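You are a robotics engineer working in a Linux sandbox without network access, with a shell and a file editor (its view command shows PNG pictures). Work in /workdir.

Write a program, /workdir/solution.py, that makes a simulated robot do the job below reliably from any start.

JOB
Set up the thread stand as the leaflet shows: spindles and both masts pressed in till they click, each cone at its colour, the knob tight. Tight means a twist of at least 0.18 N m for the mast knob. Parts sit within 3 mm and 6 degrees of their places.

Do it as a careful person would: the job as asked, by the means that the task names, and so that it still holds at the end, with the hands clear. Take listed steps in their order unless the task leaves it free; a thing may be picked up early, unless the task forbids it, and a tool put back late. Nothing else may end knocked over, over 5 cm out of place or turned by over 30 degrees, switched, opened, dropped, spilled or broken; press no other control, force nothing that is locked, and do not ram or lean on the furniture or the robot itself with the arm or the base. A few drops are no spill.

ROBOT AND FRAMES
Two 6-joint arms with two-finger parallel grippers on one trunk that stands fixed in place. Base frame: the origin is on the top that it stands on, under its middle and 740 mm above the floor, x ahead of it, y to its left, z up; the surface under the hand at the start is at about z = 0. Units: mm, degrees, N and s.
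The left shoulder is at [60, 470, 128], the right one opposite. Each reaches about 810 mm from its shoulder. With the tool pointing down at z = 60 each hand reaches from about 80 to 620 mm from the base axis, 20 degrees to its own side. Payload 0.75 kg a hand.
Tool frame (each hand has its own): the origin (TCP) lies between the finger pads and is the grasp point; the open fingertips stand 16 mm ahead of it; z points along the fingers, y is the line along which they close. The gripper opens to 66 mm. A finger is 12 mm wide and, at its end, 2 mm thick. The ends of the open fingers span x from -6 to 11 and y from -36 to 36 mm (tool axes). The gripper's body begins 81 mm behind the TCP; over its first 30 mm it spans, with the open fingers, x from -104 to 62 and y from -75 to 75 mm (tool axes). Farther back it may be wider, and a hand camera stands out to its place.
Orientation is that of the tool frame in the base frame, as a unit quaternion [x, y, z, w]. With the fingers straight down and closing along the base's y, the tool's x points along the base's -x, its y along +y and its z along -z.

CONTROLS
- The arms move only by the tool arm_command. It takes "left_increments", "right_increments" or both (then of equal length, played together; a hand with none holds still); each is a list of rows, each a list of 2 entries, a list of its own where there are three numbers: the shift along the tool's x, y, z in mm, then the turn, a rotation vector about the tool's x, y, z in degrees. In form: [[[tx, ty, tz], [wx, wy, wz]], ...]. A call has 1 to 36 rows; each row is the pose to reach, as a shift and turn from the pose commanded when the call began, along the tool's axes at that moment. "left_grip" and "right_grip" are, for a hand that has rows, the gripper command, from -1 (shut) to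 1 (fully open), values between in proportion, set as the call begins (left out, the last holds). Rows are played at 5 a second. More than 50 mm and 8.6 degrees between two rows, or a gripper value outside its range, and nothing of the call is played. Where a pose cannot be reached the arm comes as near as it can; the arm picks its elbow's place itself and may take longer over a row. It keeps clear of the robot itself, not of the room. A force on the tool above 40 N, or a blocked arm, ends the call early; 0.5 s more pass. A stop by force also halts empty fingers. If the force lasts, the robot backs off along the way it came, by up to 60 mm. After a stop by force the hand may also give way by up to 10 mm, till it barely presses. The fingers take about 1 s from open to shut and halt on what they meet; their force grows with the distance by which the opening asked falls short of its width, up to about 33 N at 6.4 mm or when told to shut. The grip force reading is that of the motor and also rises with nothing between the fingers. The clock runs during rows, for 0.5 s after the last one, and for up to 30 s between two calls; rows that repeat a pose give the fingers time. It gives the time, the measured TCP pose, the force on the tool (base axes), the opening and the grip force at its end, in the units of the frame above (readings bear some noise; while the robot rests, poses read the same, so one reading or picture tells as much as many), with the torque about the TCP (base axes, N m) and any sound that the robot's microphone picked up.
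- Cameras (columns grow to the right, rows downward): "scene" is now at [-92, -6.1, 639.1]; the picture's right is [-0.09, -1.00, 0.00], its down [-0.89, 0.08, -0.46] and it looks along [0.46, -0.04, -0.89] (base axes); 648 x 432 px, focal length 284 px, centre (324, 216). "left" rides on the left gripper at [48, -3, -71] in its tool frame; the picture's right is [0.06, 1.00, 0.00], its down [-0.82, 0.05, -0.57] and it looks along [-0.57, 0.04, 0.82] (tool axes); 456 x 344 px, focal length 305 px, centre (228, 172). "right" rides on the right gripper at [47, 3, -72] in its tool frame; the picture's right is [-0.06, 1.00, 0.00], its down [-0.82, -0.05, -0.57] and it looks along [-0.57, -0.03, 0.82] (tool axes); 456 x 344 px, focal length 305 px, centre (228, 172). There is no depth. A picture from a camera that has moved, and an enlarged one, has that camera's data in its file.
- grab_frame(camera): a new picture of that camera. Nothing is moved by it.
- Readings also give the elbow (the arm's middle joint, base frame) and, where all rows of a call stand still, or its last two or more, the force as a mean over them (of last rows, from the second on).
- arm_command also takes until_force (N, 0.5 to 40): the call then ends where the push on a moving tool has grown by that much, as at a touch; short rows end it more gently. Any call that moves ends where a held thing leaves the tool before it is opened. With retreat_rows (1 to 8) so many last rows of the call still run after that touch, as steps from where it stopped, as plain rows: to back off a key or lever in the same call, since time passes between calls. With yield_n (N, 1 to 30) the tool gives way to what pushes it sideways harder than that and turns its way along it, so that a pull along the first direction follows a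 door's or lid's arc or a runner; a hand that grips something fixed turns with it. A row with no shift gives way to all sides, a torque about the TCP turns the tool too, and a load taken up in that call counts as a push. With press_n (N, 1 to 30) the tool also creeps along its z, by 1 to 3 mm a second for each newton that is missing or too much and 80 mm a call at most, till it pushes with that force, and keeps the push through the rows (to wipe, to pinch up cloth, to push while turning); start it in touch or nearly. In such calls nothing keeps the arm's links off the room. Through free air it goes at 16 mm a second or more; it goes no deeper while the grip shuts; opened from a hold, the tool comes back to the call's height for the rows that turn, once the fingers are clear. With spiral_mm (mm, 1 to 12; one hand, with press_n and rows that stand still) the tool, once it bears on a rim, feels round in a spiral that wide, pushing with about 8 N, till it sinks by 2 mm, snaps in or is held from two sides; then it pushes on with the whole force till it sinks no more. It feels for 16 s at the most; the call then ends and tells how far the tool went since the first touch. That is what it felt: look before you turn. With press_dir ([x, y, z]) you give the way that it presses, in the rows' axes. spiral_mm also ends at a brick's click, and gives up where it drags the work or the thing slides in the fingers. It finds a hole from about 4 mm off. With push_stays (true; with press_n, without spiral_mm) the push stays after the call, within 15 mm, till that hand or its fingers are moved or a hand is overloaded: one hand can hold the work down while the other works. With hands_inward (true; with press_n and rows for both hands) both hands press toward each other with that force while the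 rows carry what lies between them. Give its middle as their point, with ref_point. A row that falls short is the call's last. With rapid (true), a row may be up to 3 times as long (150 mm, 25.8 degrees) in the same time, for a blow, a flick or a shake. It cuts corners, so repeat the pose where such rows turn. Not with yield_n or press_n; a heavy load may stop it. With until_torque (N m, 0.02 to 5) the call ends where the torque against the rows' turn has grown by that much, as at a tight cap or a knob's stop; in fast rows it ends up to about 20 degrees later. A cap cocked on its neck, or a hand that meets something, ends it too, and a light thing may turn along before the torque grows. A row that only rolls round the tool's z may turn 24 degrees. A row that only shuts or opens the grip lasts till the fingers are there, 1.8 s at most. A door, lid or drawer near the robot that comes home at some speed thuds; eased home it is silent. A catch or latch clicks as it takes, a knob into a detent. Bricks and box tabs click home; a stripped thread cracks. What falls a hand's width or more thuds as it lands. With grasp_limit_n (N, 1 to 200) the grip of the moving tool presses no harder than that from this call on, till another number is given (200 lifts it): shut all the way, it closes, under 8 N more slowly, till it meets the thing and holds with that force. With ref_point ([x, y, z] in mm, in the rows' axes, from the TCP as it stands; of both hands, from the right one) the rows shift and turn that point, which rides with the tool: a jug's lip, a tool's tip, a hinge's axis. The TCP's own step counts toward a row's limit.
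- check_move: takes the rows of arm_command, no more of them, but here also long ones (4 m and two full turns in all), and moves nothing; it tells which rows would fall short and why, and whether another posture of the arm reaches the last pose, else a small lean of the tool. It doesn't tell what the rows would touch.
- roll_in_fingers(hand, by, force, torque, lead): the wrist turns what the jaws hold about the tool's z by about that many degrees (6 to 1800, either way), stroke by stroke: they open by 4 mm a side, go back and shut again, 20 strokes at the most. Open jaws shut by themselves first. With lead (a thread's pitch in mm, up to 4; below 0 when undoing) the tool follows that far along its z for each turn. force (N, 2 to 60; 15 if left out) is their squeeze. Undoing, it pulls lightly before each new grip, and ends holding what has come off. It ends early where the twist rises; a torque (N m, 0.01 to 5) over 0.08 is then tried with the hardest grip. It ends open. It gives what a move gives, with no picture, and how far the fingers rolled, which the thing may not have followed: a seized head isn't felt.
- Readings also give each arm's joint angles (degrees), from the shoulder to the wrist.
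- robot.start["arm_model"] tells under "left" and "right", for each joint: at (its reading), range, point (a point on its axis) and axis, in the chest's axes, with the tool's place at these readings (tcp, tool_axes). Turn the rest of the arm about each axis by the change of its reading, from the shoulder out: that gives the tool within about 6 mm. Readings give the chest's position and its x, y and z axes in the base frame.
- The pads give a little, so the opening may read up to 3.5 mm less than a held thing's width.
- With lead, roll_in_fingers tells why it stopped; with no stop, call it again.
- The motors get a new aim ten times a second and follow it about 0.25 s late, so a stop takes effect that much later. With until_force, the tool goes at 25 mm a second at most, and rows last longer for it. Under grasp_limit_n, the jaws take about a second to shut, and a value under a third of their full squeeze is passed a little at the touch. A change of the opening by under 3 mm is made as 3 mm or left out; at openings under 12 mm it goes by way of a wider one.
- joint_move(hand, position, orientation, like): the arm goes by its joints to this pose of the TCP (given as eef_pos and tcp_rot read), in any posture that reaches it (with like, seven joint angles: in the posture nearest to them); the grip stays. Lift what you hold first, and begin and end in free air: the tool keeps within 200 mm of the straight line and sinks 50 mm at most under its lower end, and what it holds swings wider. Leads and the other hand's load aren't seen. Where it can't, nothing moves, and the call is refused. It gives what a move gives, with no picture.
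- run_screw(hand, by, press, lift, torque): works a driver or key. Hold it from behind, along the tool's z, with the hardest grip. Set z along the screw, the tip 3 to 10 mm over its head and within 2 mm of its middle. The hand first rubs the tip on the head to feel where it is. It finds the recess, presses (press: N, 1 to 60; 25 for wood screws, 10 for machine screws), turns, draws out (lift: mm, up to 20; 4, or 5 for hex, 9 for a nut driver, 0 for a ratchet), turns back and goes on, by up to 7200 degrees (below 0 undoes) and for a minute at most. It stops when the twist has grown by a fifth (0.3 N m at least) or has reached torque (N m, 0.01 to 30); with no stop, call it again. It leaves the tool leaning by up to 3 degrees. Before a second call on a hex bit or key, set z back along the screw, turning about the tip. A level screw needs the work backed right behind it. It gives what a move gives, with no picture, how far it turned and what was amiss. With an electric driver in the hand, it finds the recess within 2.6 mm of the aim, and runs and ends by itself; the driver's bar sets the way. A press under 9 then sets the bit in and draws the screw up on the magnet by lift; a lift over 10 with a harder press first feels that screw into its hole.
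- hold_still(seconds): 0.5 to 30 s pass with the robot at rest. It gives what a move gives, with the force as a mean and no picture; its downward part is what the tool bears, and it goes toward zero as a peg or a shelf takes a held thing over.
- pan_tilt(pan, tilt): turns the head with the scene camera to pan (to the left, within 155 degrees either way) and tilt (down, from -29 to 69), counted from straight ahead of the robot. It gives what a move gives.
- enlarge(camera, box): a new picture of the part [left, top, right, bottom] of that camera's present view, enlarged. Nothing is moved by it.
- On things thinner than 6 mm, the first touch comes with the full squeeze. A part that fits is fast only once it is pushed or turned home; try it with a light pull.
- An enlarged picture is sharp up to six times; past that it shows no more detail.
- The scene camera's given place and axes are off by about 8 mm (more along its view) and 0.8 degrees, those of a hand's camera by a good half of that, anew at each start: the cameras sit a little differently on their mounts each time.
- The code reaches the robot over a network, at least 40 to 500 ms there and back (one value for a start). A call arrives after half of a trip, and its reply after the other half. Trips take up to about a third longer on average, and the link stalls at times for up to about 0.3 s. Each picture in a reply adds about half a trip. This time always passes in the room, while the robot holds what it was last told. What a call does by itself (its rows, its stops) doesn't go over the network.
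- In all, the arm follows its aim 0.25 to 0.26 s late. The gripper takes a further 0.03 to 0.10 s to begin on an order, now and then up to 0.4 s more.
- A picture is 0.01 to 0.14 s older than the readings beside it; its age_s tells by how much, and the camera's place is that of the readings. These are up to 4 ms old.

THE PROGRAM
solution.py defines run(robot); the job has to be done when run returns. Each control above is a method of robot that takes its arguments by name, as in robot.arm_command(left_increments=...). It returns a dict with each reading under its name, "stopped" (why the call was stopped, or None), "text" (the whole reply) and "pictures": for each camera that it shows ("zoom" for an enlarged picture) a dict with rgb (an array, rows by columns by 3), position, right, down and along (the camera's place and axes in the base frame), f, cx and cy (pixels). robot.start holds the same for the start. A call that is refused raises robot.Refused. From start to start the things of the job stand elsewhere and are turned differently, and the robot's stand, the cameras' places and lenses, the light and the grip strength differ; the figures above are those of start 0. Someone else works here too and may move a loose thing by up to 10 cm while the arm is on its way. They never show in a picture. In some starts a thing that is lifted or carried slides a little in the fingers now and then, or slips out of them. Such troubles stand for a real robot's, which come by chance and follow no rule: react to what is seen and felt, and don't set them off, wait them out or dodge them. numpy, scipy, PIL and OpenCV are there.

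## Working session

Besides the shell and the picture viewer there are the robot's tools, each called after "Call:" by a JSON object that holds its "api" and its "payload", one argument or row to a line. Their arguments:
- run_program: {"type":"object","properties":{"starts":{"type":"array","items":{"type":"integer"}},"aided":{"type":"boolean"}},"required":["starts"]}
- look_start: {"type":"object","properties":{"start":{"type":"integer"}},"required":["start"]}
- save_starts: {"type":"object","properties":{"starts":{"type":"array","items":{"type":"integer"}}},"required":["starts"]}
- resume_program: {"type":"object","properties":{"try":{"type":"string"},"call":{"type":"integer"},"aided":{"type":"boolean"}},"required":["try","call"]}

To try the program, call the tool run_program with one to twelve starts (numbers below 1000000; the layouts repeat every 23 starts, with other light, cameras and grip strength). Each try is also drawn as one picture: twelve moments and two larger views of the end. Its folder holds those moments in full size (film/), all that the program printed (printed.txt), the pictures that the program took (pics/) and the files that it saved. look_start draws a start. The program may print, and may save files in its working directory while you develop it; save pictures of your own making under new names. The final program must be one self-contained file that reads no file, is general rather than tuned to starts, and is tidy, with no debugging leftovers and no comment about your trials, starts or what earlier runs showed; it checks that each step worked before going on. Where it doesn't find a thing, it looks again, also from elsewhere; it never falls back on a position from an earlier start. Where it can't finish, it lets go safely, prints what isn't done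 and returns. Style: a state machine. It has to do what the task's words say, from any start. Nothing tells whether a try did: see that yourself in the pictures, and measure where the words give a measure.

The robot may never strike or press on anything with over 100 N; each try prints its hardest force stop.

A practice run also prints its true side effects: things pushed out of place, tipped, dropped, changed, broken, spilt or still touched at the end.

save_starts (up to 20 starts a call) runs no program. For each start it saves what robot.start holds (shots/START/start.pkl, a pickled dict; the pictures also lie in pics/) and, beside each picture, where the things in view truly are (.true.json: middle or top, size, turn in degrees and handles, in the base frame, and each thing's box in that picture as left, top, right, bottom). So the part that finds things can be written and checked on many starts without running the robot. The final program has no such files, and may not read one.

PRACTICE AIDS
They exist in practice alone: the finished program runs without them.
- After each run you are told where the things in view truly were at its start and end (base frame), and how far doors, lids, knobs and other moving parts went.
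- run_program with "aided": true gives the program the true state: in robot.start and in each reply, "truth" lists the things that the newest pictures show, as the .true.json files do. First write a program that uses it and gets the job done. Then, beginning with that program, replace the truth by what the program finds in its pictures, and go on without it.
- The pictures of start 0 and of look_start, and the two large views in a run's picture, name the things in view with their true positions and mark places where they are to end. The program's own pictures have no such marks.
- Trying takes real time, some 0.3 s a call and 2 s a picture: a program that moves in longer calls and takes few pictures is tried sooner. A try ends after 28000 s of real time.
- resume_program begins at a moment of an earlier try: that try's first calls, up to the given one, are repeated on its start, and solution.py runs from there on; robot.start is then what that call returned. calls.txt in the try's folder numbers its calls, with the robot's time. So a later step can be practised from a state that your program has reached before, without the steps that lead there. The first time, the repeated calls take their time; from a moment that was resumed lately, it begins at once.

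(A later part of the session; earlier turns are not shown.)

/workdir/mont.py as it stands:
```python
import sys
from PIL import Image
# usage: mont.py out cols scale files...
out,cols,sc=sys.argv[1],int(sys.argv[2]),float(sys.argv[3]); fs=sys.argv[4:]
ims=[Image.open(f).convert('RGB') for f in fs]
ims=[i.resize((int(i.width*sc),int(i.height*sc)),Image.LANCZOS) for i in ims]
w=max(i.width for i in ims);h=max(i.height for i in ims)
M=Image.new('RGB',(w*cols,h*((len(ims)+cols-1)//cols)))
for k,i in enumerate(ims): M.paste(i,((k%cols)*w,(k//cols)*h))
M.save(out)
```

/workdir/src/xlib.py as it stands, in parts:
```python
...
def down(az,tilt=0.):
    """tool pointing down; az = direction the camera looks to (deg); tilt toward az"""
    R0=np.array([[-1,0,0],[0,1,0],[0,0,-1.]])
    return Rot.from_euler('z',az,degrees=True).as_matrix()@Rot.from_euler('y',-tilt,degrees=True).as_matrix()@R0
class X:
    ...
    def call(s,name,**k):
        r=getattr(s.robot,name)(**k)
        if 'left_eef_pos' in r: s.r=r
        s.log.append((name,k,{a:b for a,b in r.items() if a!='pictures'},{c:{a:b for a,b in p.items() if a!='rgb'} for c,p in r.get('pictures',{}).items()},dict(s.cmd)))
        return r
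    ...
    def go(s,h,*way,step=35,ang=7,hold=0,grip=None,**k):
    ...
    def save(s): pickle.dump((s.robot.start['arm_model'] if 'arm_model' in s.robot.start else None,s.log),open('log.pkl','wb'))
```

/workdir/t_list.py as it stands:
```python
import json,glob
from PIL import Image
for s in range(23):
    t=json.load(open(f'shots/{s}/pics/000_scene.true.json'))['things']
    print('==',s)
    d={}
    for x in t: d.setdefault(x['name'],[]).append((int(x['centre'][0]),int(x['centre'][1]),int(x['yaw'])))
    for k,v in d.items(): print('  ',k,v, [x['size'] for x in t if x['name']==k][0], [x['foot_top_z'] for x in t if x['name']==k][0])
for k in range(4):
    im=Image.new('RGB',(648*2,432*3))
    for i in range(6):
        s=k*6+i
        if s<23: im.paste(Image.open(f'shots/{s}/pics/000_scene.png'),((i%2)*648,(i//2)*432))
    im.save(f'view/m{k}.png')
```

Call:
{"api": "run_program", "payload": {
  "starts": [0]
}}

```text
start 0: the program ran to its end; ended at 37 s after 31 calls; force stops 0; side effects: none; picture: runs/005_start0/film.png
truly, at the start (base frame, mm): thread stand base middle [294.0, -5.0, 20.0], turned -90.0 degrees; cone holder middle [444.0, -402.0, 16.0], turned 111.0 degrees; overlock cone middle [271.0, 283.0, 48.0], turned -175.0 degrees; cone holder middle [156.0, -182.0, 16.0], turned -148.0 degrees; overlock cone middle [40.0, 164.0, 48.0], turned -158.0 degrees; cone holder middle [509.0, -138.0, 16.0], turned 128.0 degrees; overlock cone middle [347.0, 401.0, 48.0], turned -19.0 degrees; cone holder middle [261.0, -520.0, 16.0], turned 113.0 degrees; overlock cone middle [163.0, 339.0, 48.0], turned -9.0 degrees; thread guide bar middle [175.0, 41.0, 7.0], turned 85.0 degrees; spindle middle [370.0, -265.0, 59.0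], turned -100.0 degrees; spindle middle [363.0, -302.0, 59.0], turned -100.0 degrees; spindle middle [356.0, -340.0, 59.0], turned -100.0 degrees; spindle middle [349.0, -377.0, 59.0], turned -100.0 degrees; lower mast middle [342.0, -416.0, 83.0], turned -100.0 degrees; mast extension middle [240.0, -306.0, 58.0], turned -77.0 degrees
truly, at the end (base frame, mm): thread stand base middle [279.0, -65.0, 20.0], turned -74.0 degrees; cone holder middle [444.0, -402.0, 16.0], turned 111.0 degrees; overlock cone middle [271.0, 283.0, 48.0], turned -175.0 degrees; cone holder middle [156.0, -182.0, 16.0], turned -148.0 degrees; overlock cone middle [40.0, 164.0, 48.0], turned -158.0 degrees; overlock cone middle [347.0, 401.0, 48.0], turned -19.0 degrees; cone holder middle [261.0, -520.0, 16.0], turned 113.0 degrees; overlock cone middle [163.0, 339.0, 48.0], turned -9.0 degrees; thread guide bar middle [168.0, 40.0, 7.0], turned 88.0 degrees; spindle middle [370.0, -265.0, 59.0], turned -100.0 degrees; spindle middle [363.0, -302.0, 59.0], turned -100.0 degrees; spindle middle [356.0, -340.0, 59.0], turned -100.0 degrees; spindle middle [349.0, -377.0, 59.0], turned -100.0 degrees; lower mast middle [342.0, -416.0, 83.0], turned -100.0 degrees; mast extension middle [240.0, -306.0, 58.0], turned -77.0 degrees; mast knob middle [168.0, -374.0, 9.0], turned 88.0 degrees

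    ['the left upper arm leant on something, up to 8 N', 'hardest press of base, trunk or arm so far: 104 N', 'stops so far: 1']
right t 23.4 cmd [304.  -5.  38.] err [0.3 2.1 5.1] [ 0.57 -0.46 -0.23] F [-0.3, 2.2, 6.4] w 28.2 32.6 
    ['the left upper arm leant on something, up to 10 N', 'hardest press of base, trunk or arm so far: 104 N', 'stops so far: 1']
right t 26.1 cmd [304.  -5.  90.] err [ -2.7  -4.6 -30.2] [-3.09  1.26 -0.34] F [-2.6, -4.6, -21.7] w 27.9 32.9 
    ['the left upper arm leant on something, up to 9 N', 'hardest press of base, trunk or arm so far: 104 N', 'stops so far: 1']
time: 27.6
left_eef_pos: [225.5, 377.7, 272.9]
left_tcp_rot: [0.254, 0.967, -0.005, -0.003]
left_wrist_force: [0.6, -0.2, 0.4]
left_mean force: [0.4, 0.32, -0.21]
left_moment: [0.03, -0.06, 0.01]
left_gripper_width: 66.0
left_gripper_force: 0.1
left_joint angles: [28.5, -31.2, 0.0, 110.2, 0.6, 101.2, -0.8]
left_elbow: [-32.0, 519.8, 416.2]
right_eef_pos: [301.4, -9.3, 59.9]
right_tcp_rot: [0.003, 1.0, -0.027, -0.011]
right_wrist_force: [-2.4, -4.1, -23.0]
right_mean force: [-2.58, -4.83, -22.96]
right_moment: [0.19, -0.18, -0.03]
right_gripper_width: 27.9
right_gripper_force: 32.9
right_joint angles: [62.5, 39.8, 0.0, 61.9, -0.3, 81.6, 62.8]
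right_elbow: [169.9, -259.0, 320.0]
the left upper arm leant on something, up to 8 N
chest position: [0.1, 0.0, 128.2]
chest axes: [[1.0, 0.0, -0.0002], [0.0, 1.0, 0.0], [0.0002, 0.0, 1.0]]
head pan, tilt: [-5.1, 62.7]
hardest press of base, trunk or arm so far: 104 N
stops so far: 1
right t 31.5 cmd [290. -60.  90.] err [ -6.9   2.4 -43.4] [-3.41  2.66 -3.85] F [3.8, 13.5, -12.4] w 36.3 33.1 
    ['the left upper arm leant on something, up to 11 N', 'hardest press of base, trunk or arm so far: 104 N', 'stops so far: 1']
right t 33.7 cmd [290. -60.  36.] err [-6.9  0.8 10.8] [-0.21  0.9  -3.17] F [-11.6, -13.2, 21.6] w 36.0 32.7 
    ['the left upper arm leant on something, up to 15 N', 'hardest press of base, trunk or arm so far: 104 N', 'stops so far: 1']
right t 35.9 cmd [290. -60.  36.] err [-0.7  2.3  3.7] [ 0.19 -0.18 -0.38] F [-0.8, -1.0, 1.2] w 66.0 0.1 
    ['the left upper arm leant on something, up to 15 N', 'hardest press of base, trunk or arm so far: 104 N', 'stops so far: 1']
right t 37.3 cmd [290. -60. 150.] err [ -0.5   1.4 -17.2] [-1.8   0.93 -0.23] F [-0.4, 0.4, -1.5] w 66.0 0.0 
    ['the left upper arm leant on something, up to 8 N', 'hardest press of base, trunk or arm so far: 104 N', 'stops so far: 1']
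```

```bash
cd /workdir; head -30 runs/005_start0/printed.txt | cut -c1-260; ls runs/005_start0 runs/005_start0/pics | grep -v json | tr '\n' ' '
```

```text
left t 2.8 cmd [250. 420. 300.] err [ 0.8 -0.1  0.7] [-0.66  0.23  0.19] F [2.4, -1.0, 1.1] w 66.0 0.1 
left t 4.1 cmd [150. 250. 200.] err [ 75.3 128.3  70.7] [-0.11  0.73 30.68] F [-0.1, 0.4, -1.7] w 66.0 0.2 stopped in row 4 (left hand): the arm was blocked (upper arm on something outside); the commanded pose is now the measured one
    ['the left upper arm leant on something, up to 106 N', 'hardest press of base, trunk or arm so far: 104 N', 'stops so far: 1', 'stopped in row 4 (left hand): the arm was blocked (upper arm on something outside); the commanded pose is now the measured one']
right t 8.2 cmd [300. -60. 220.] err [ 0.6 -0.4  2.8] [ 0.16 -0.16 -0.49] F [-2.1, -3.9, -2.2] w 66.0 0.0 
    ['the left upper arm leant on something, up to 15 N', 'hardest press of base, trunk or arm so far: 104 N', 'stops so far: 1']
right t 9.9 cmd [300. -40. 150.] err [0.  0.3 6.5] [ 0.4  -0.24 -0.08] F [0.5, 0.9, 1.1] w 66.0 0.1 
    ['the left upper arm leant on something, up to 11 N', 'hardest press of base, trunk or arm so far: 104 N', 'stops so far: 1']
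right t 11.3 cmd [290. -20.  90.] err [2.1 2.  6.1] [ 0.4  -0.4  -0.08] F [-0.1, 0.4, 1.3] w 66.0 0.0 
    ['the left upper arm leant on something, up to 11 N', 'hardest press of base, trunk or arm so far: 104 N', 'stops so far: 1']
right t 15.0 cmd [290. -10. 150.] err [-0.2 -1.2 -0.1] [ 0.   -0.34  0.11] F [-0.2, -1.8, -0.5] w 66.0 0.1 
    ['the left upper arm leant on something, up to 9 N', 'hardest press of base, trunk or arm so far: 104 N', 'stops so far: 1']
right t 16.5 cmd [270. -20. 200.] err [  1.1   2.2 -18.6] [-1.83  0.57  0.11] F [0.6, -0.2, -1.6] w 66.0 0.1 
    ['the left upper arm leant on something, up to 9 N', 'hardest press of base, trunk or arm so far: 104 N', 'stops so far: 1']
right t 18.4 cmd [304.  -5. 100.] err [-0.7  0.8  7.7] [ 0.46 -0.46  0.  ] F [0.7, 0.3, 2.0] w 66.0 0.0 
    ['the left upper arm leant on something, up to 9 N', 'hardest press of base, trunk or arm so far: 104 N', 'stops so far: 1']
right t 20.4 cmd [304.  -5.  38.] err [0.5 1.3 6. ] [ 0.46 -0.46  0.  ] F [0.6, 0.9, 2.4] w 66.0 0.0 
    ['the left upper arm leant on something, up to 8 N', 'hardest press of base, trunk or arm so far: 104 N', 'stops so far: 1']
right t 23.4 cmd [304.  -5.  38.] err [0.3 2.1 5.1] [ 0.57 -0.46 -0.23] F [-0.3, 2.2, 6.4] w 28.2 32.6 
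    ['the left upper arm leant on something, up to 10 N', 'hardest press of base, trunk or arm so far: 104 N', 'stops so far: 1']
right t 26.1 cmd [304.  -5.  90.] err [ -2.7  -4.6 -30.2] [-3.09  1.26 -0.34] F [-2.6, -4.6, -21.7] w 27.9 32.9 
    ['the left upper arm leant on something, up to 9 N', 'hardest press of base, trunk or arm so far: 104 N', 'stops so far: 1']
time: 27.6
left_eef_pos: [225.5, 377.7, 272.9]
left_tcp_rot: [0.254, 0.967, -0.005, -0.003]
left_wrist_force: [0.6, -0.2, 0.4]
left_mean force: [0.4, 0.32, -0.21]
left_moment: [0.03, -0.06, 0.01]
left_gripper_width: 66.0
left_gripper_force: 0.1
left_joint angles: [28.5, -31.2, 0.0, 110.2, 0.6, 101.2, -0.8]
runs/005_start0: calls.txt film film.png log.pkl pics printed.txt solution.py  runs/005_start0/pics: 000_left.png 000_right.png 000_scene.png 003_scene.png 004_zoom.png 005_zoom.png 006_zoom.png 007_zoom.png 009_right.png 012_right.png 014_right.png 017_right.png 019_right.png 021_right.png 024_right.png 025_zoom.png 027_right.png 031_scene.png 
```

View /workdir/runs/005_start0/film.png

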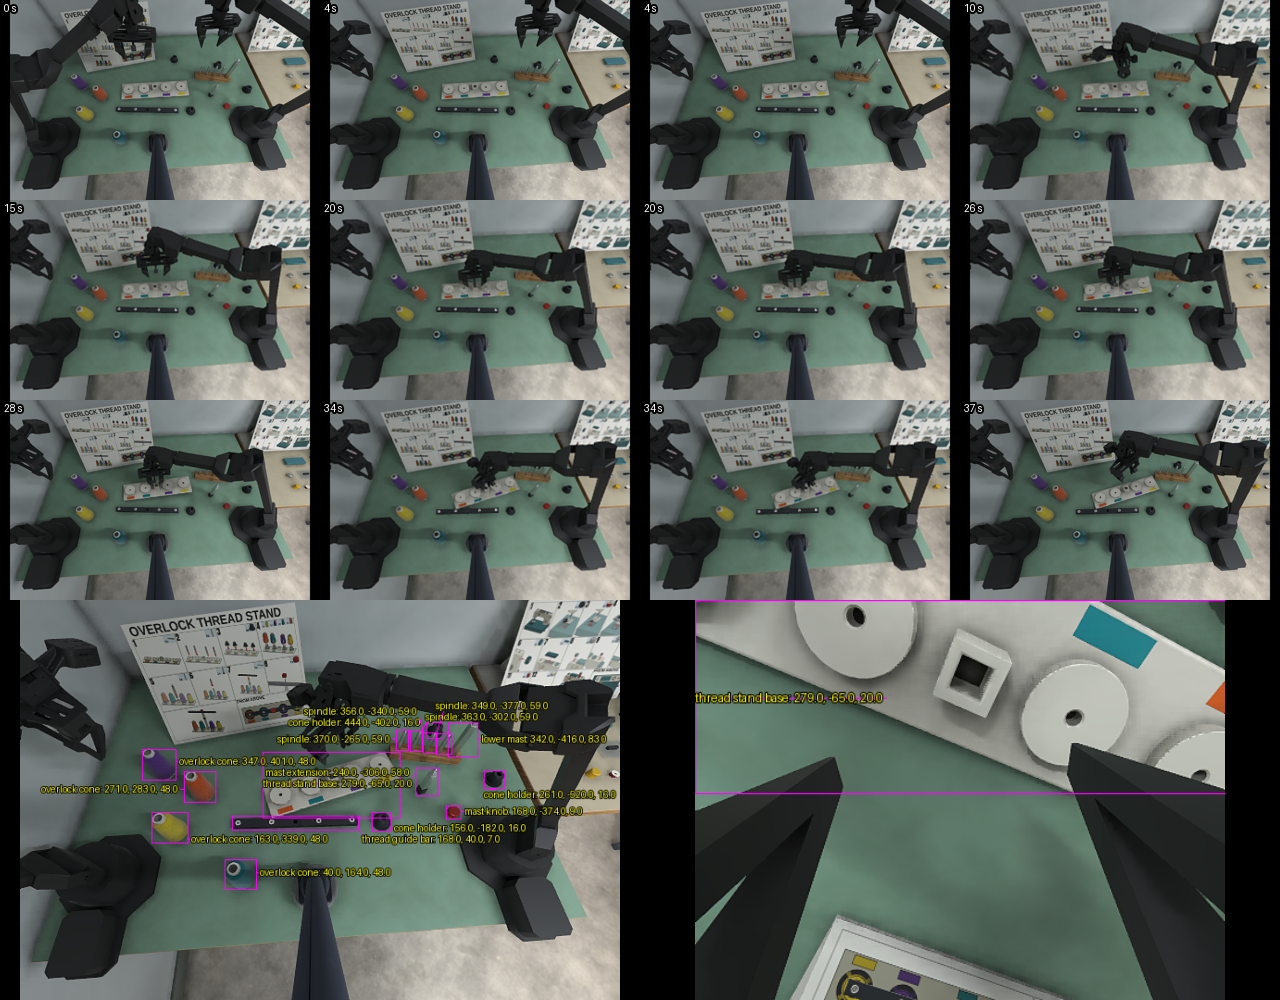

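```bash
cd /workdir; P=runs/005_start0/pics; python3 mont.py view/a.png 2 1 $P/004_zoom.png $P/005_zoom.png $P/006_zoom.png $P/007_zoom.png;  python3 mont.py view/b.png 4 0.8 $P/009_right.png $P/012_right.png $P/014_right.png $P/017_right.png $P/019_right.png $P/021_right.png $P/024_right.png $P/027_right.png
```

```text
(no output)
```

View /workdir/view/a.png

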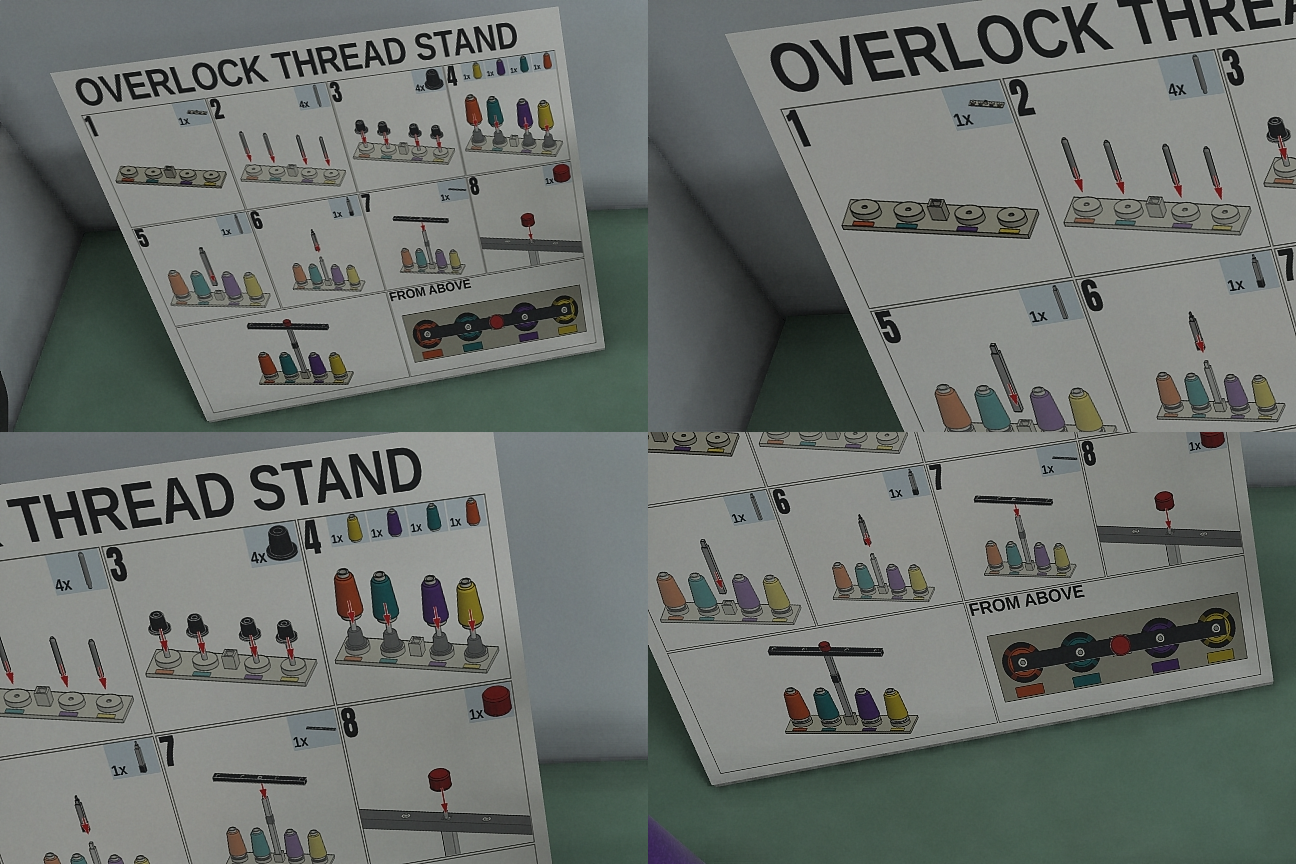

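View /workdir/view/b.png

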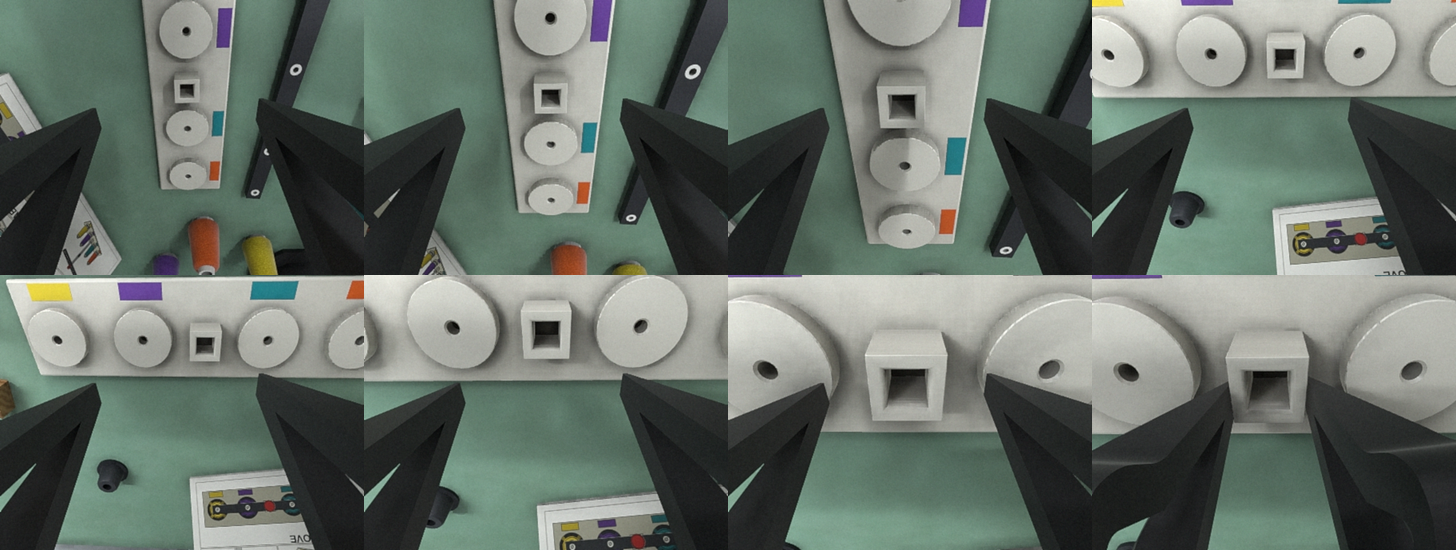

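```bash
cd /workdir
cat > t_kin.py <<'E'
import pickle,numpy as np
from scipy.spatial.transform import Rotation as Rot
np.set_printoptions(precision=2,suppress=True,linewidth=160)
am,log=pickle.load(open('runs/005_start0/log.pkl','rb'))
def fk(m,q):
    R=np.eye(3);t=np.zeros(3)
    for i in range(7):
        a=np.array(m['axis'][i]);p=np.array(m['point'][i])
        if not a.any(): continue
        Ri=Rot.from_rotvec(a/np.linalg.norm(a)*np.radians(q[i]-m['at'][i])).as_matrix()
        t=t+R@(p-Ri@p);R=R@Ri
    return R@np.array(m['tcp'])+t+[0,0,128],R@np.array(m['tool_axes']).T
for h in('left','right'):
    print(h,fk(am[h],[0]*7))
for n,k,r,pics,cmd in log:
    if n=='arm_command':
        p,R=fk(am['right'],r['right_joint angles'])
        print(r['right_joint angles'],p-r['right_eef_pos'],np.degrees(Rot.from_matrix(R@Rot.from_quat(r['right_tcp_rot']).as_matrix().T).as_rotvec()))
    elif 'right' in pics: print('   pic',list(r.keys()),r['text'][:200])
for s in range(0,23,4):
    m=pickle.load(open(f'shots/{s}/start.pkl','rb'))['arm_model']
    for h in m:
        mm=m[h]; R=np.eye(3);t=np.zeros(3);P=[]
        for i in range(7):
            a=np.array(mm['axis'][i]);p=np.array(mm['point'][i])
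            if not a.any(): continue
            P.append(R@p+t)
            if s==0: print(h,i,R@p+t,R@a)
            Ri=Rot.from_rotvec(a/np.linalg.norm(a)*np.radians(-mm['at'][i])).as_matrix()
            t=t+R@(p-Ri@p);R=R@Ri
        print(s,h,P[0],P[2],P[4],fk(mm,[0]*7)[0])
E
python3 t_kin.py
```

```text
left (array([119.55, 470.09, 927.74]), array([[ 1.,  0., -0.],
       [-0.,  1.,  0.],
       [ 0., -0.,  1.]]))
right (array([ 119.42, -469.97,  927.66]), array([[ 1., -0., -0.],
       [ 0.,  1.,  0.],
       [ 0., -0.,  1.]]))
[39.3, 2.4, 0.0, 80.4, 0.1, 97.6, 39.2] [ 0.04 -0.15  0.36] [ 0.06 -0.02 -0.05]
[39.3, 2.4, 0.0, 80.4, 0.1, 97.6, 39.2] [ 0.04 -0.15  0.36] [ 0.06 -0.02 -0.05]
[59.6, 24.2, 0.0, 57.2, -0.1, 98.4, -30.0] [-0.11 -0.36 -0.4 ] [ 0.01 -0.03  0.02]
   pic ['stopped', 'text', 'taken'] taken
[60.9, 27.5, 0.0, 64.5, -0.1, 87.5, -29.0] [ 0.04  0.27 -0.03] [ 0.04 -0.09 -0.07]
   pic ['stopped', 'text', 'taken'] taken
[62.9, 32.5, 0.0, 67.8, -0.2, 79.3, -27.0] [-0.06 -0.05 -0.39] [-0.09  0.04 -0.03]
   pic ['stopped', 'text', 'taken'] taken
[63.5, 32.8, 0.0, 56.8, -0.2, 90.2, 63.4] [-0.1   0.24  0.43] [ 0.1   0.03 -0.07]
   pic ['stopped', 'text', 'taken'] taken
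[65.1, 31.4, 0.0, 53.3, -0.2, 97.3, 64.9] [-0.37  0.03 -0.22] [-0.05  0.04  0.01]
   pic ['stopped', 'text', 'taken'] taken
[62.5, 36.2, 0.0, 59.1, -0.2, 84.2, 62.5] [ 0.12  0.2  -0.16] [-0.1   0.   -0.03]
   pic ['stopped', 'text', 'taken'] taken
[62.4, 39.1, 0.0, 66.2, -0.2, 74.2, 62.4] [0.1  0.02 0.44] [-0.1   0.01  0.  ]
   pic ['stopped', 'text', 'taken'] taken
[62.5, 39.2, 0.0, 66.3, -0.2, 73.8, 62.6] [-0.17  0.32 -0.08] [-0.03 -0.09  0.13]
   pic ['stopped', 'text', 'taken'] taken
[62.5, 39.8, 0.0, 62.0, -0.3, 81.6, 62.8] [-0.39  0.04 -0.11] [-0.05 -0.01  0.05]
[61.3, 30.8, 0.0, 80.7, 0.9, 72.9, 24.8] [-0.65  0.1  -0.42] [-0.09  0.05  0.01]
[61.2, 28.1, 0.0, 85.1, 0.8, 67.4, 24.1] [-0.09  0.16 -0.03] [ 0.05 -0.01 -0.09]
[60.9, 28.9, 0.0, 85.1, -0.1, 65.8, 21.3] [ 0.52 -0.09  0.48] [-0.02 -0.04 -0.03]
[60.9, 25.1, 0.0, 72.9, -0.1, 84.1, 21.2] [-0.11 -0.02  0.31] [-0.05 -0.04 -0.11]
left 0 [ 60. 470. -48.] [ 0.  0. -1.]
left 1 [ 60. 470.   0.] [-0.  1.  0.]
left 3 [119.55 470.01 300.02] [-0.  1.  0.]
left 4 [119.57 470.01 500.06] [-0. -0. -1.]
left 5 [119.55 469.98 600.02] [-0.  1. -0.]
left 6 [119.54 470.06 704.73] [-0. -0. -1.]
0 left [ 60. 470. -48.] [119.55 470.01 300.02] [119.55 469.98 600.02] [119.55 470.09 927.74]
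right 0 [  60. -470.  -48.] [0. 0. 1.]
right 1 [  60. -470.    0.] [0. 1. 0.]
right 3 [ 119.55 -469.95  300.01] [0. 1. 0.]
right 4 [ 119.5  -470.    499.98] [-0.  0.  1.]
right 5 [ 119.53 -470.02  599.96] [0. 1. 0.]
right 6 [ 119.47 -469.97  704.66] [-0.  0.  1.]
0 right [  60. -470.  -48.] [ 119.55 -469.95  300.01] [ 119.53 -470.02  599.96] [ 119.42 -469.97  927.66]
4 left [ 60. 470. -48.] [119.55 469.95 300.05] [119.6  470.06 600.03] [119.56 470.05 927.75]
4 right [  60. -470.  -48.] [ 119.52 -470.03  300.02] [ 119.52 -469.96  600.01] [ 119.44 -470.    927.73]
8 left [ 60. 470. -48.] [119.53 469.95 300.06] [119.58 469.98 600.06] [119.49 470.07 927.78]
8 right [  60. -470.  -48.] [ 119.49 -470.    300.08] [ 119.5  -469.97  600.17] [ 119.39 -470.01  927.88]
12 left [ 60. 470. -48.] [119.49 469.98 300.03] [119.53 470.   600.04] [119.44 469.94 927.77]
12 right [  60. -470.  -48.] [ 119.53 -470.06  300.03] [ 119.48 -470.07  600.03] [ 119.45 -470.09  927.74]
16 left [ 60. 470. -48.] [119.52 469.98 299.98] [119.5  470.05 600.07] [119.43 470.1  927.88]
16 right [  60. -470.  -48.] [ 119.6  -469.98  300.08] [ 119.67 -470.01  600.09] [ 119.7  -470.03  927.8 ]
20 left [ 60. 470. -48.] [119.54 469.98 299.98] [119.44 469.97 599.96] [119.28 469.9  927.77]
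20 right [  60. -470.  -48.] [ 119.53 -470.03  300.08] [ 119.62 -469.98  600.07] [ 119.51 -470.04  927.78]
```

```bash
cd /workdir; cat > t_wall.py <<'E'
import pickle,numpy as np,cv2
np.set_printoptions(precision=2,suppress=True,linewidth=160)
tiles=[]
for s in range(23):
    p=pickle.load(open(f'shots/{s}/start.pkl','rb'))['pictures']['scene']
    xs,ys=np.meshgrid(np.arange(850,-250,-4.),np.arange(800,-800,-4.),indexing='ij')
    P=np.stack([xs,ys,0*xs],-1)-p['position']
    z=P@p['along'];u=P@p['right']/z*p['f']+p['cx']-.5;v=P@p['down']/z*p['f']+p['cy']-.5
    top=cv2.remap(p['rgb'],u.astype('f4'),v.astype('f4'),cv2.INTER_LINEAR)
    t=top.astype(float);g=(t[...,1]-t[...,0])/(t.sum(-1)+1)>0.06
    g=cv2.morphologyEx(g.astype('u1'),cv2.MORPH_OPEN,np.ones((5,5)))
    out=[]
    for x in(-100,100,300,500):
        i=int((850-x)/4);j=np.nonzero(g[i])[0]
        out.append((800-4*j[0],800-4*j[-1]) if len(j) else None)
    i=np.nonzero(g[:,250])[0]
    print(s,round(p['f']),p['position'].round(),[tuple(map(int,o)) if o else None for o in out],850-4*i[0],850-4*i[-1])
    for y in(600,470,0,-470): cv2.line(top,(int((800-y)/4),0),(int((800-y)/4),300),(255,0,0),1)
    for x in(0,400): cv2.line(top,(0,int((850-x)/4)),(400,int((850-x)/4)),(255,0,0),1)
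    tiles.append(top)
M=np.vstack([np.hstack(tiles[i*4:i*4+4]) for i in range(3)])
cv2.imwrite('view/a.png',M[...,::-1])
E
python3 t_wall.py
```

```text
0 284 [-92.  -6. 639.] [(-144, -596), (368, -372), (588, -608), (548, -616)] 754 -98
1 277 [-88.  -3. 642.] [None, (356, -388), (616, -564), (500, -568)] 782 -34Traceback (most recent call last):
  File "/workdir/t_wall.py", line 17, in <module>
    print(s,round(p['f']),p['position'].round(),[tuple(map(int,o)) if o else None for o in out],850-4*i[0],850-4*i[-1])
                                                                                                      ~^^^
IndexError: index 0 is out of bounds for axis 0 with size 0
```

View /workdir/view/a.png

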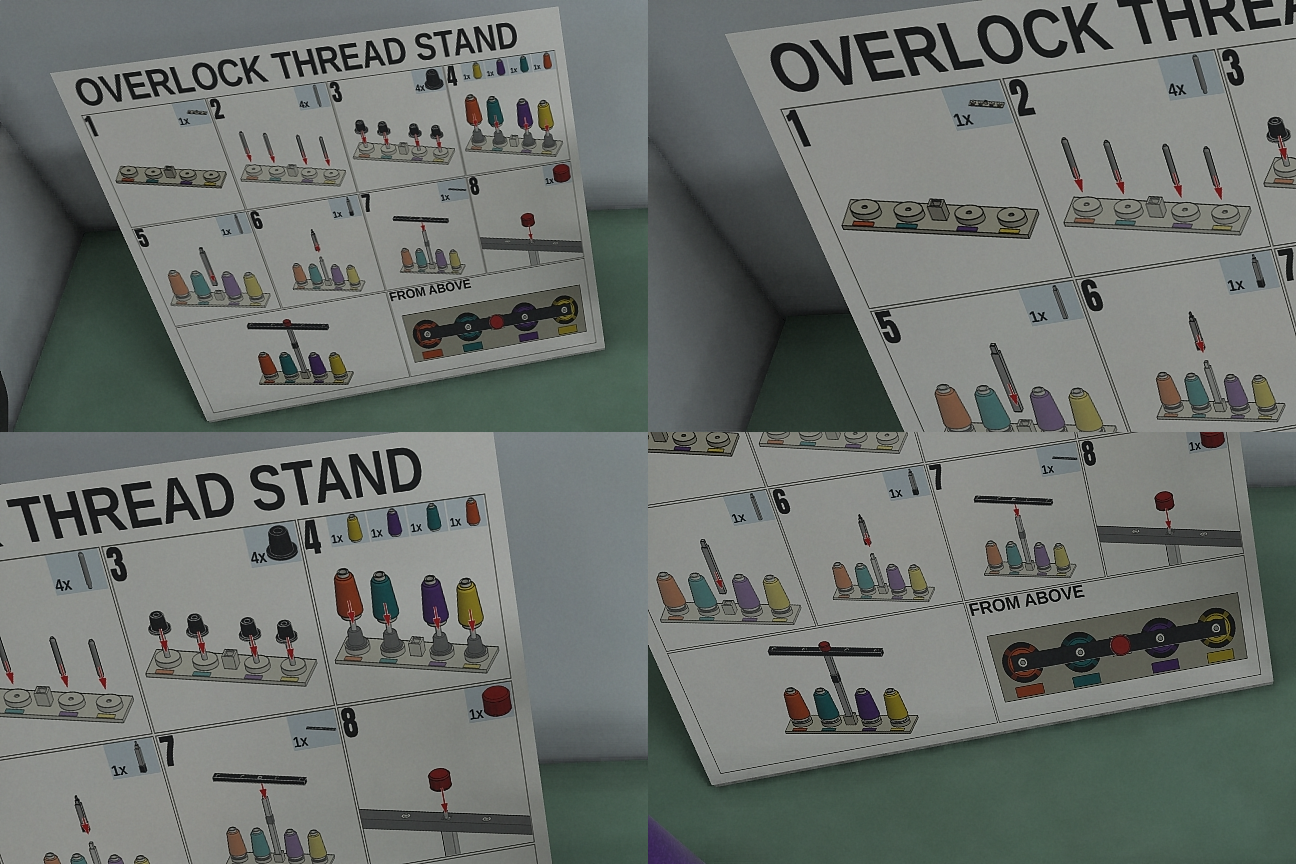

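```bash
cd /workdir; sed -i 's|t=top.astype(float);g=.*|t=top.astype(float)+1;c=np.log(t[...,[0,2]]/t[...,[1]]);ref=np.median(c[100:220,120:300].reshape(-1,2),0);g=np.linalg.norm(cv2.blur(c,(3,3))-ref,axis=-1)<0.1|' t_wall.py; sed -i 's|for i in range(3)\])|for i in range(2)])|' t_wall.py; python3 t_wall.py
```

```text
0 284 [-92.  -6. 639.] [(-156, -596), (372, -380), (588, -608), (552, -616)] 754 -98
1 277 [-88.  -3. 642.] [None, (360, -396), (620, -568), (504, -572)] 786 -58
2 322 [-83.   6. 648.] [None, (372, -376), (644, -556), (512, -556)] 802 -42
3 325 [-88.  -2. 643.] [None, (324, -352), (380, -584), (520, -580)] 738 -90
4 255 [-83.  -4. 648.] [None, (364, -376), (632, -552), (636, -556)] 714 -38
5 298 [-92.  -1. 639.] [None, (648, -376), (648, -564), (536, -564)] 818 -38
6 319 [-90.  11. 641.] [None, (392, -364), (664, -532), (640, -532)] 650 -54
7 247 [-83.   4. 648.] [None, (632, -376), (632, -544), (72, -548)] 774 -54
8 308 [-81.   6. 650.] [None, (628, -376), (628, -544), (540, -508)] 770 -54
9 273 [-95.  -7. 637.] [(400, -596), (368, -372), (564, -596), (92, -600)] 738 -98
10 324 [-79.  10. 653.] [None, (648, -372), (652, -552), (548, -552)] 822 2
11 273 [-92.   2. 639.] [None, (632, -376), (628, -552), (456, -556)] 786 -46
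12 290 [-91.   2. 640.] [(596, -604), (376, -388), (572, -604), (-28, -608)] 718 -114
13 242 [-92.   2. 639.] [None, (368, -384), (620, -556), (576, -556)] 770 -54
14 244 [-88.  -1. 642.] [None, (304, -332), (572, -636), (72, -640)] 778 -82
15 279 [-91.   6. 636.] [None, (620, -360), (620, -536), (480, -540)] 778 -38
16 328 [-89.  -5. 642.] [None, (360, -368), (592, -544), (360, -544)] 738 -90
17 307 [-83.  -5. 648.] [None, (620, -380), (624, -560), (532, -564)] 810 -38
18 316 [-84.   5. 647.] [None, (644, -372), (644, -552), (604, -552)] 802 -38
19 267 [-83.  17. 650.] [None, (368, -372), (632, -552), (636, -552)] 810 -38
20 246 [-89.  -1. 642.] [None, (356, -372), (628, -560), (632, -560)] 790 -34
21 323 [-91.   9. 640.] [None, (372, -376), (640, -556), (644, -552)] 806 -42
22 318 [-81.   1. 650.] [None, (384, -388), (636, -556), (532, -552)] 778 -50
```

```bash
cd /workdir
cat > src/kin0.py <<'E'
SH={'left':np.array([60.,470,128]),'right':np.array([60.,-470,128])}
SG={'left':np.array([-1,1,1,-1,1,-1.]),'right':np.ones(6)}
def rz(a): c,s=np.cos(a),np.sin(a); return np.array([[c,-s,0],[s,c,0],[0,0,1]])
def ry(a): c,s=np.cos(a),np.sin(a); return np.array([[c,0,s],[0,1,0],[-s,0,c]])
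def fk(h,q):
    R=rz(q[0])@ry(q[1]); p=SH[h]+R@[59.55,0,300]; R=R@ry(q[2]); p=p+R@[0,0,300.]
    R=R@rz(q[3])@ry(q[4])@rz(q[5]); return p+R[:,2]*199.73,R
def ik(h,p,R):
    w=np.array(p)-R[:,2]*199.73-SH[h]; q0=np.arctan2(w[1],w[0]); r=np.hypot(w[0],w[1]); d=np.hypot(r,w[2])
    L1=np.hypot(59.55,300); a=np.arctan2(59.55,300)
    if d>=L1+300-.01: return None
    q1=np.arctan2(r,w[2])-np.arccos((L1**2+d*d-300**2)/(2*L1*d))-a
    q2=np.pi-np.arccos((L1**2+300**2-d*d)/(2*L1*300))+a
    M=(rz(q0)@ry(q1+q2)).T@R
    return np.array([q0,q1,q2,np.arctan2(M[1,2],M[0,2]),np.arccos(M[2,2]),np.arctan2(M[2,1],-M[2,0])])
E
cat src/xlib.py src/kin0.py - > solution.py <<'E'
def run(robot):
    x=X(robot); rng=np.random.default_rng(int(robot.start['left_eef_pos'][0]*10))
    b=[t for t in robot.start['truth'] if 'base' in t['name']][0]
    c=np.array(b['centre'][:2]+[20.]); u=np.array([np.cos(np.radians(b['yaw'])),np.sin(np.radians(b['yaw'])),0])
    x.go('left',([330,440,300],down(-10)))
    x.go('right',([330,-400,300],down(10)))
    x.call('enlarge',camera='scene',box=[230,150,400,263])
    for h,park in(('right',([330,-400,300],down(10))),('left',([330,440,300],down(-10)))):
        n=0; sg=1 if h=='right' else -1
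        x.go(h,([280,-150*sg,260],down(45*sg)))
        while n<20:
            az=sg*rng.uniform(-30,140); tilt=rng.choice([0,0,0,rng.uniform(-20,30)])
            R=down(az,tilt); z=rng.uniform(110,270)
            look=R@[-np.sin(.45),0,np.cos(.45)]
            t=c+u*rng.uniform(-130,130); cam=t-look*(z+70-20)/-look[2]
            p=cam-R@[48,0,-71]
            q=ik(h,p,R)
            if q is None or q[2]<np.radians(35) or abs(q[5])>2.7 or p[0]>370 or p[0]<170 or q[4]>2.1 or p[2]<100 or q[1]<-.1 or p[1]*sg<-230: continue
            r=x.go(h,(p,R),hold=2)
            if r['stopped']: break
            x.call('grab_frame',camera=h); n+=1
        x.go(h,([280,-150*sg,260],down(45*sg)));x.go(h,park)
    x.save()
E
```

```text
(no output)
```

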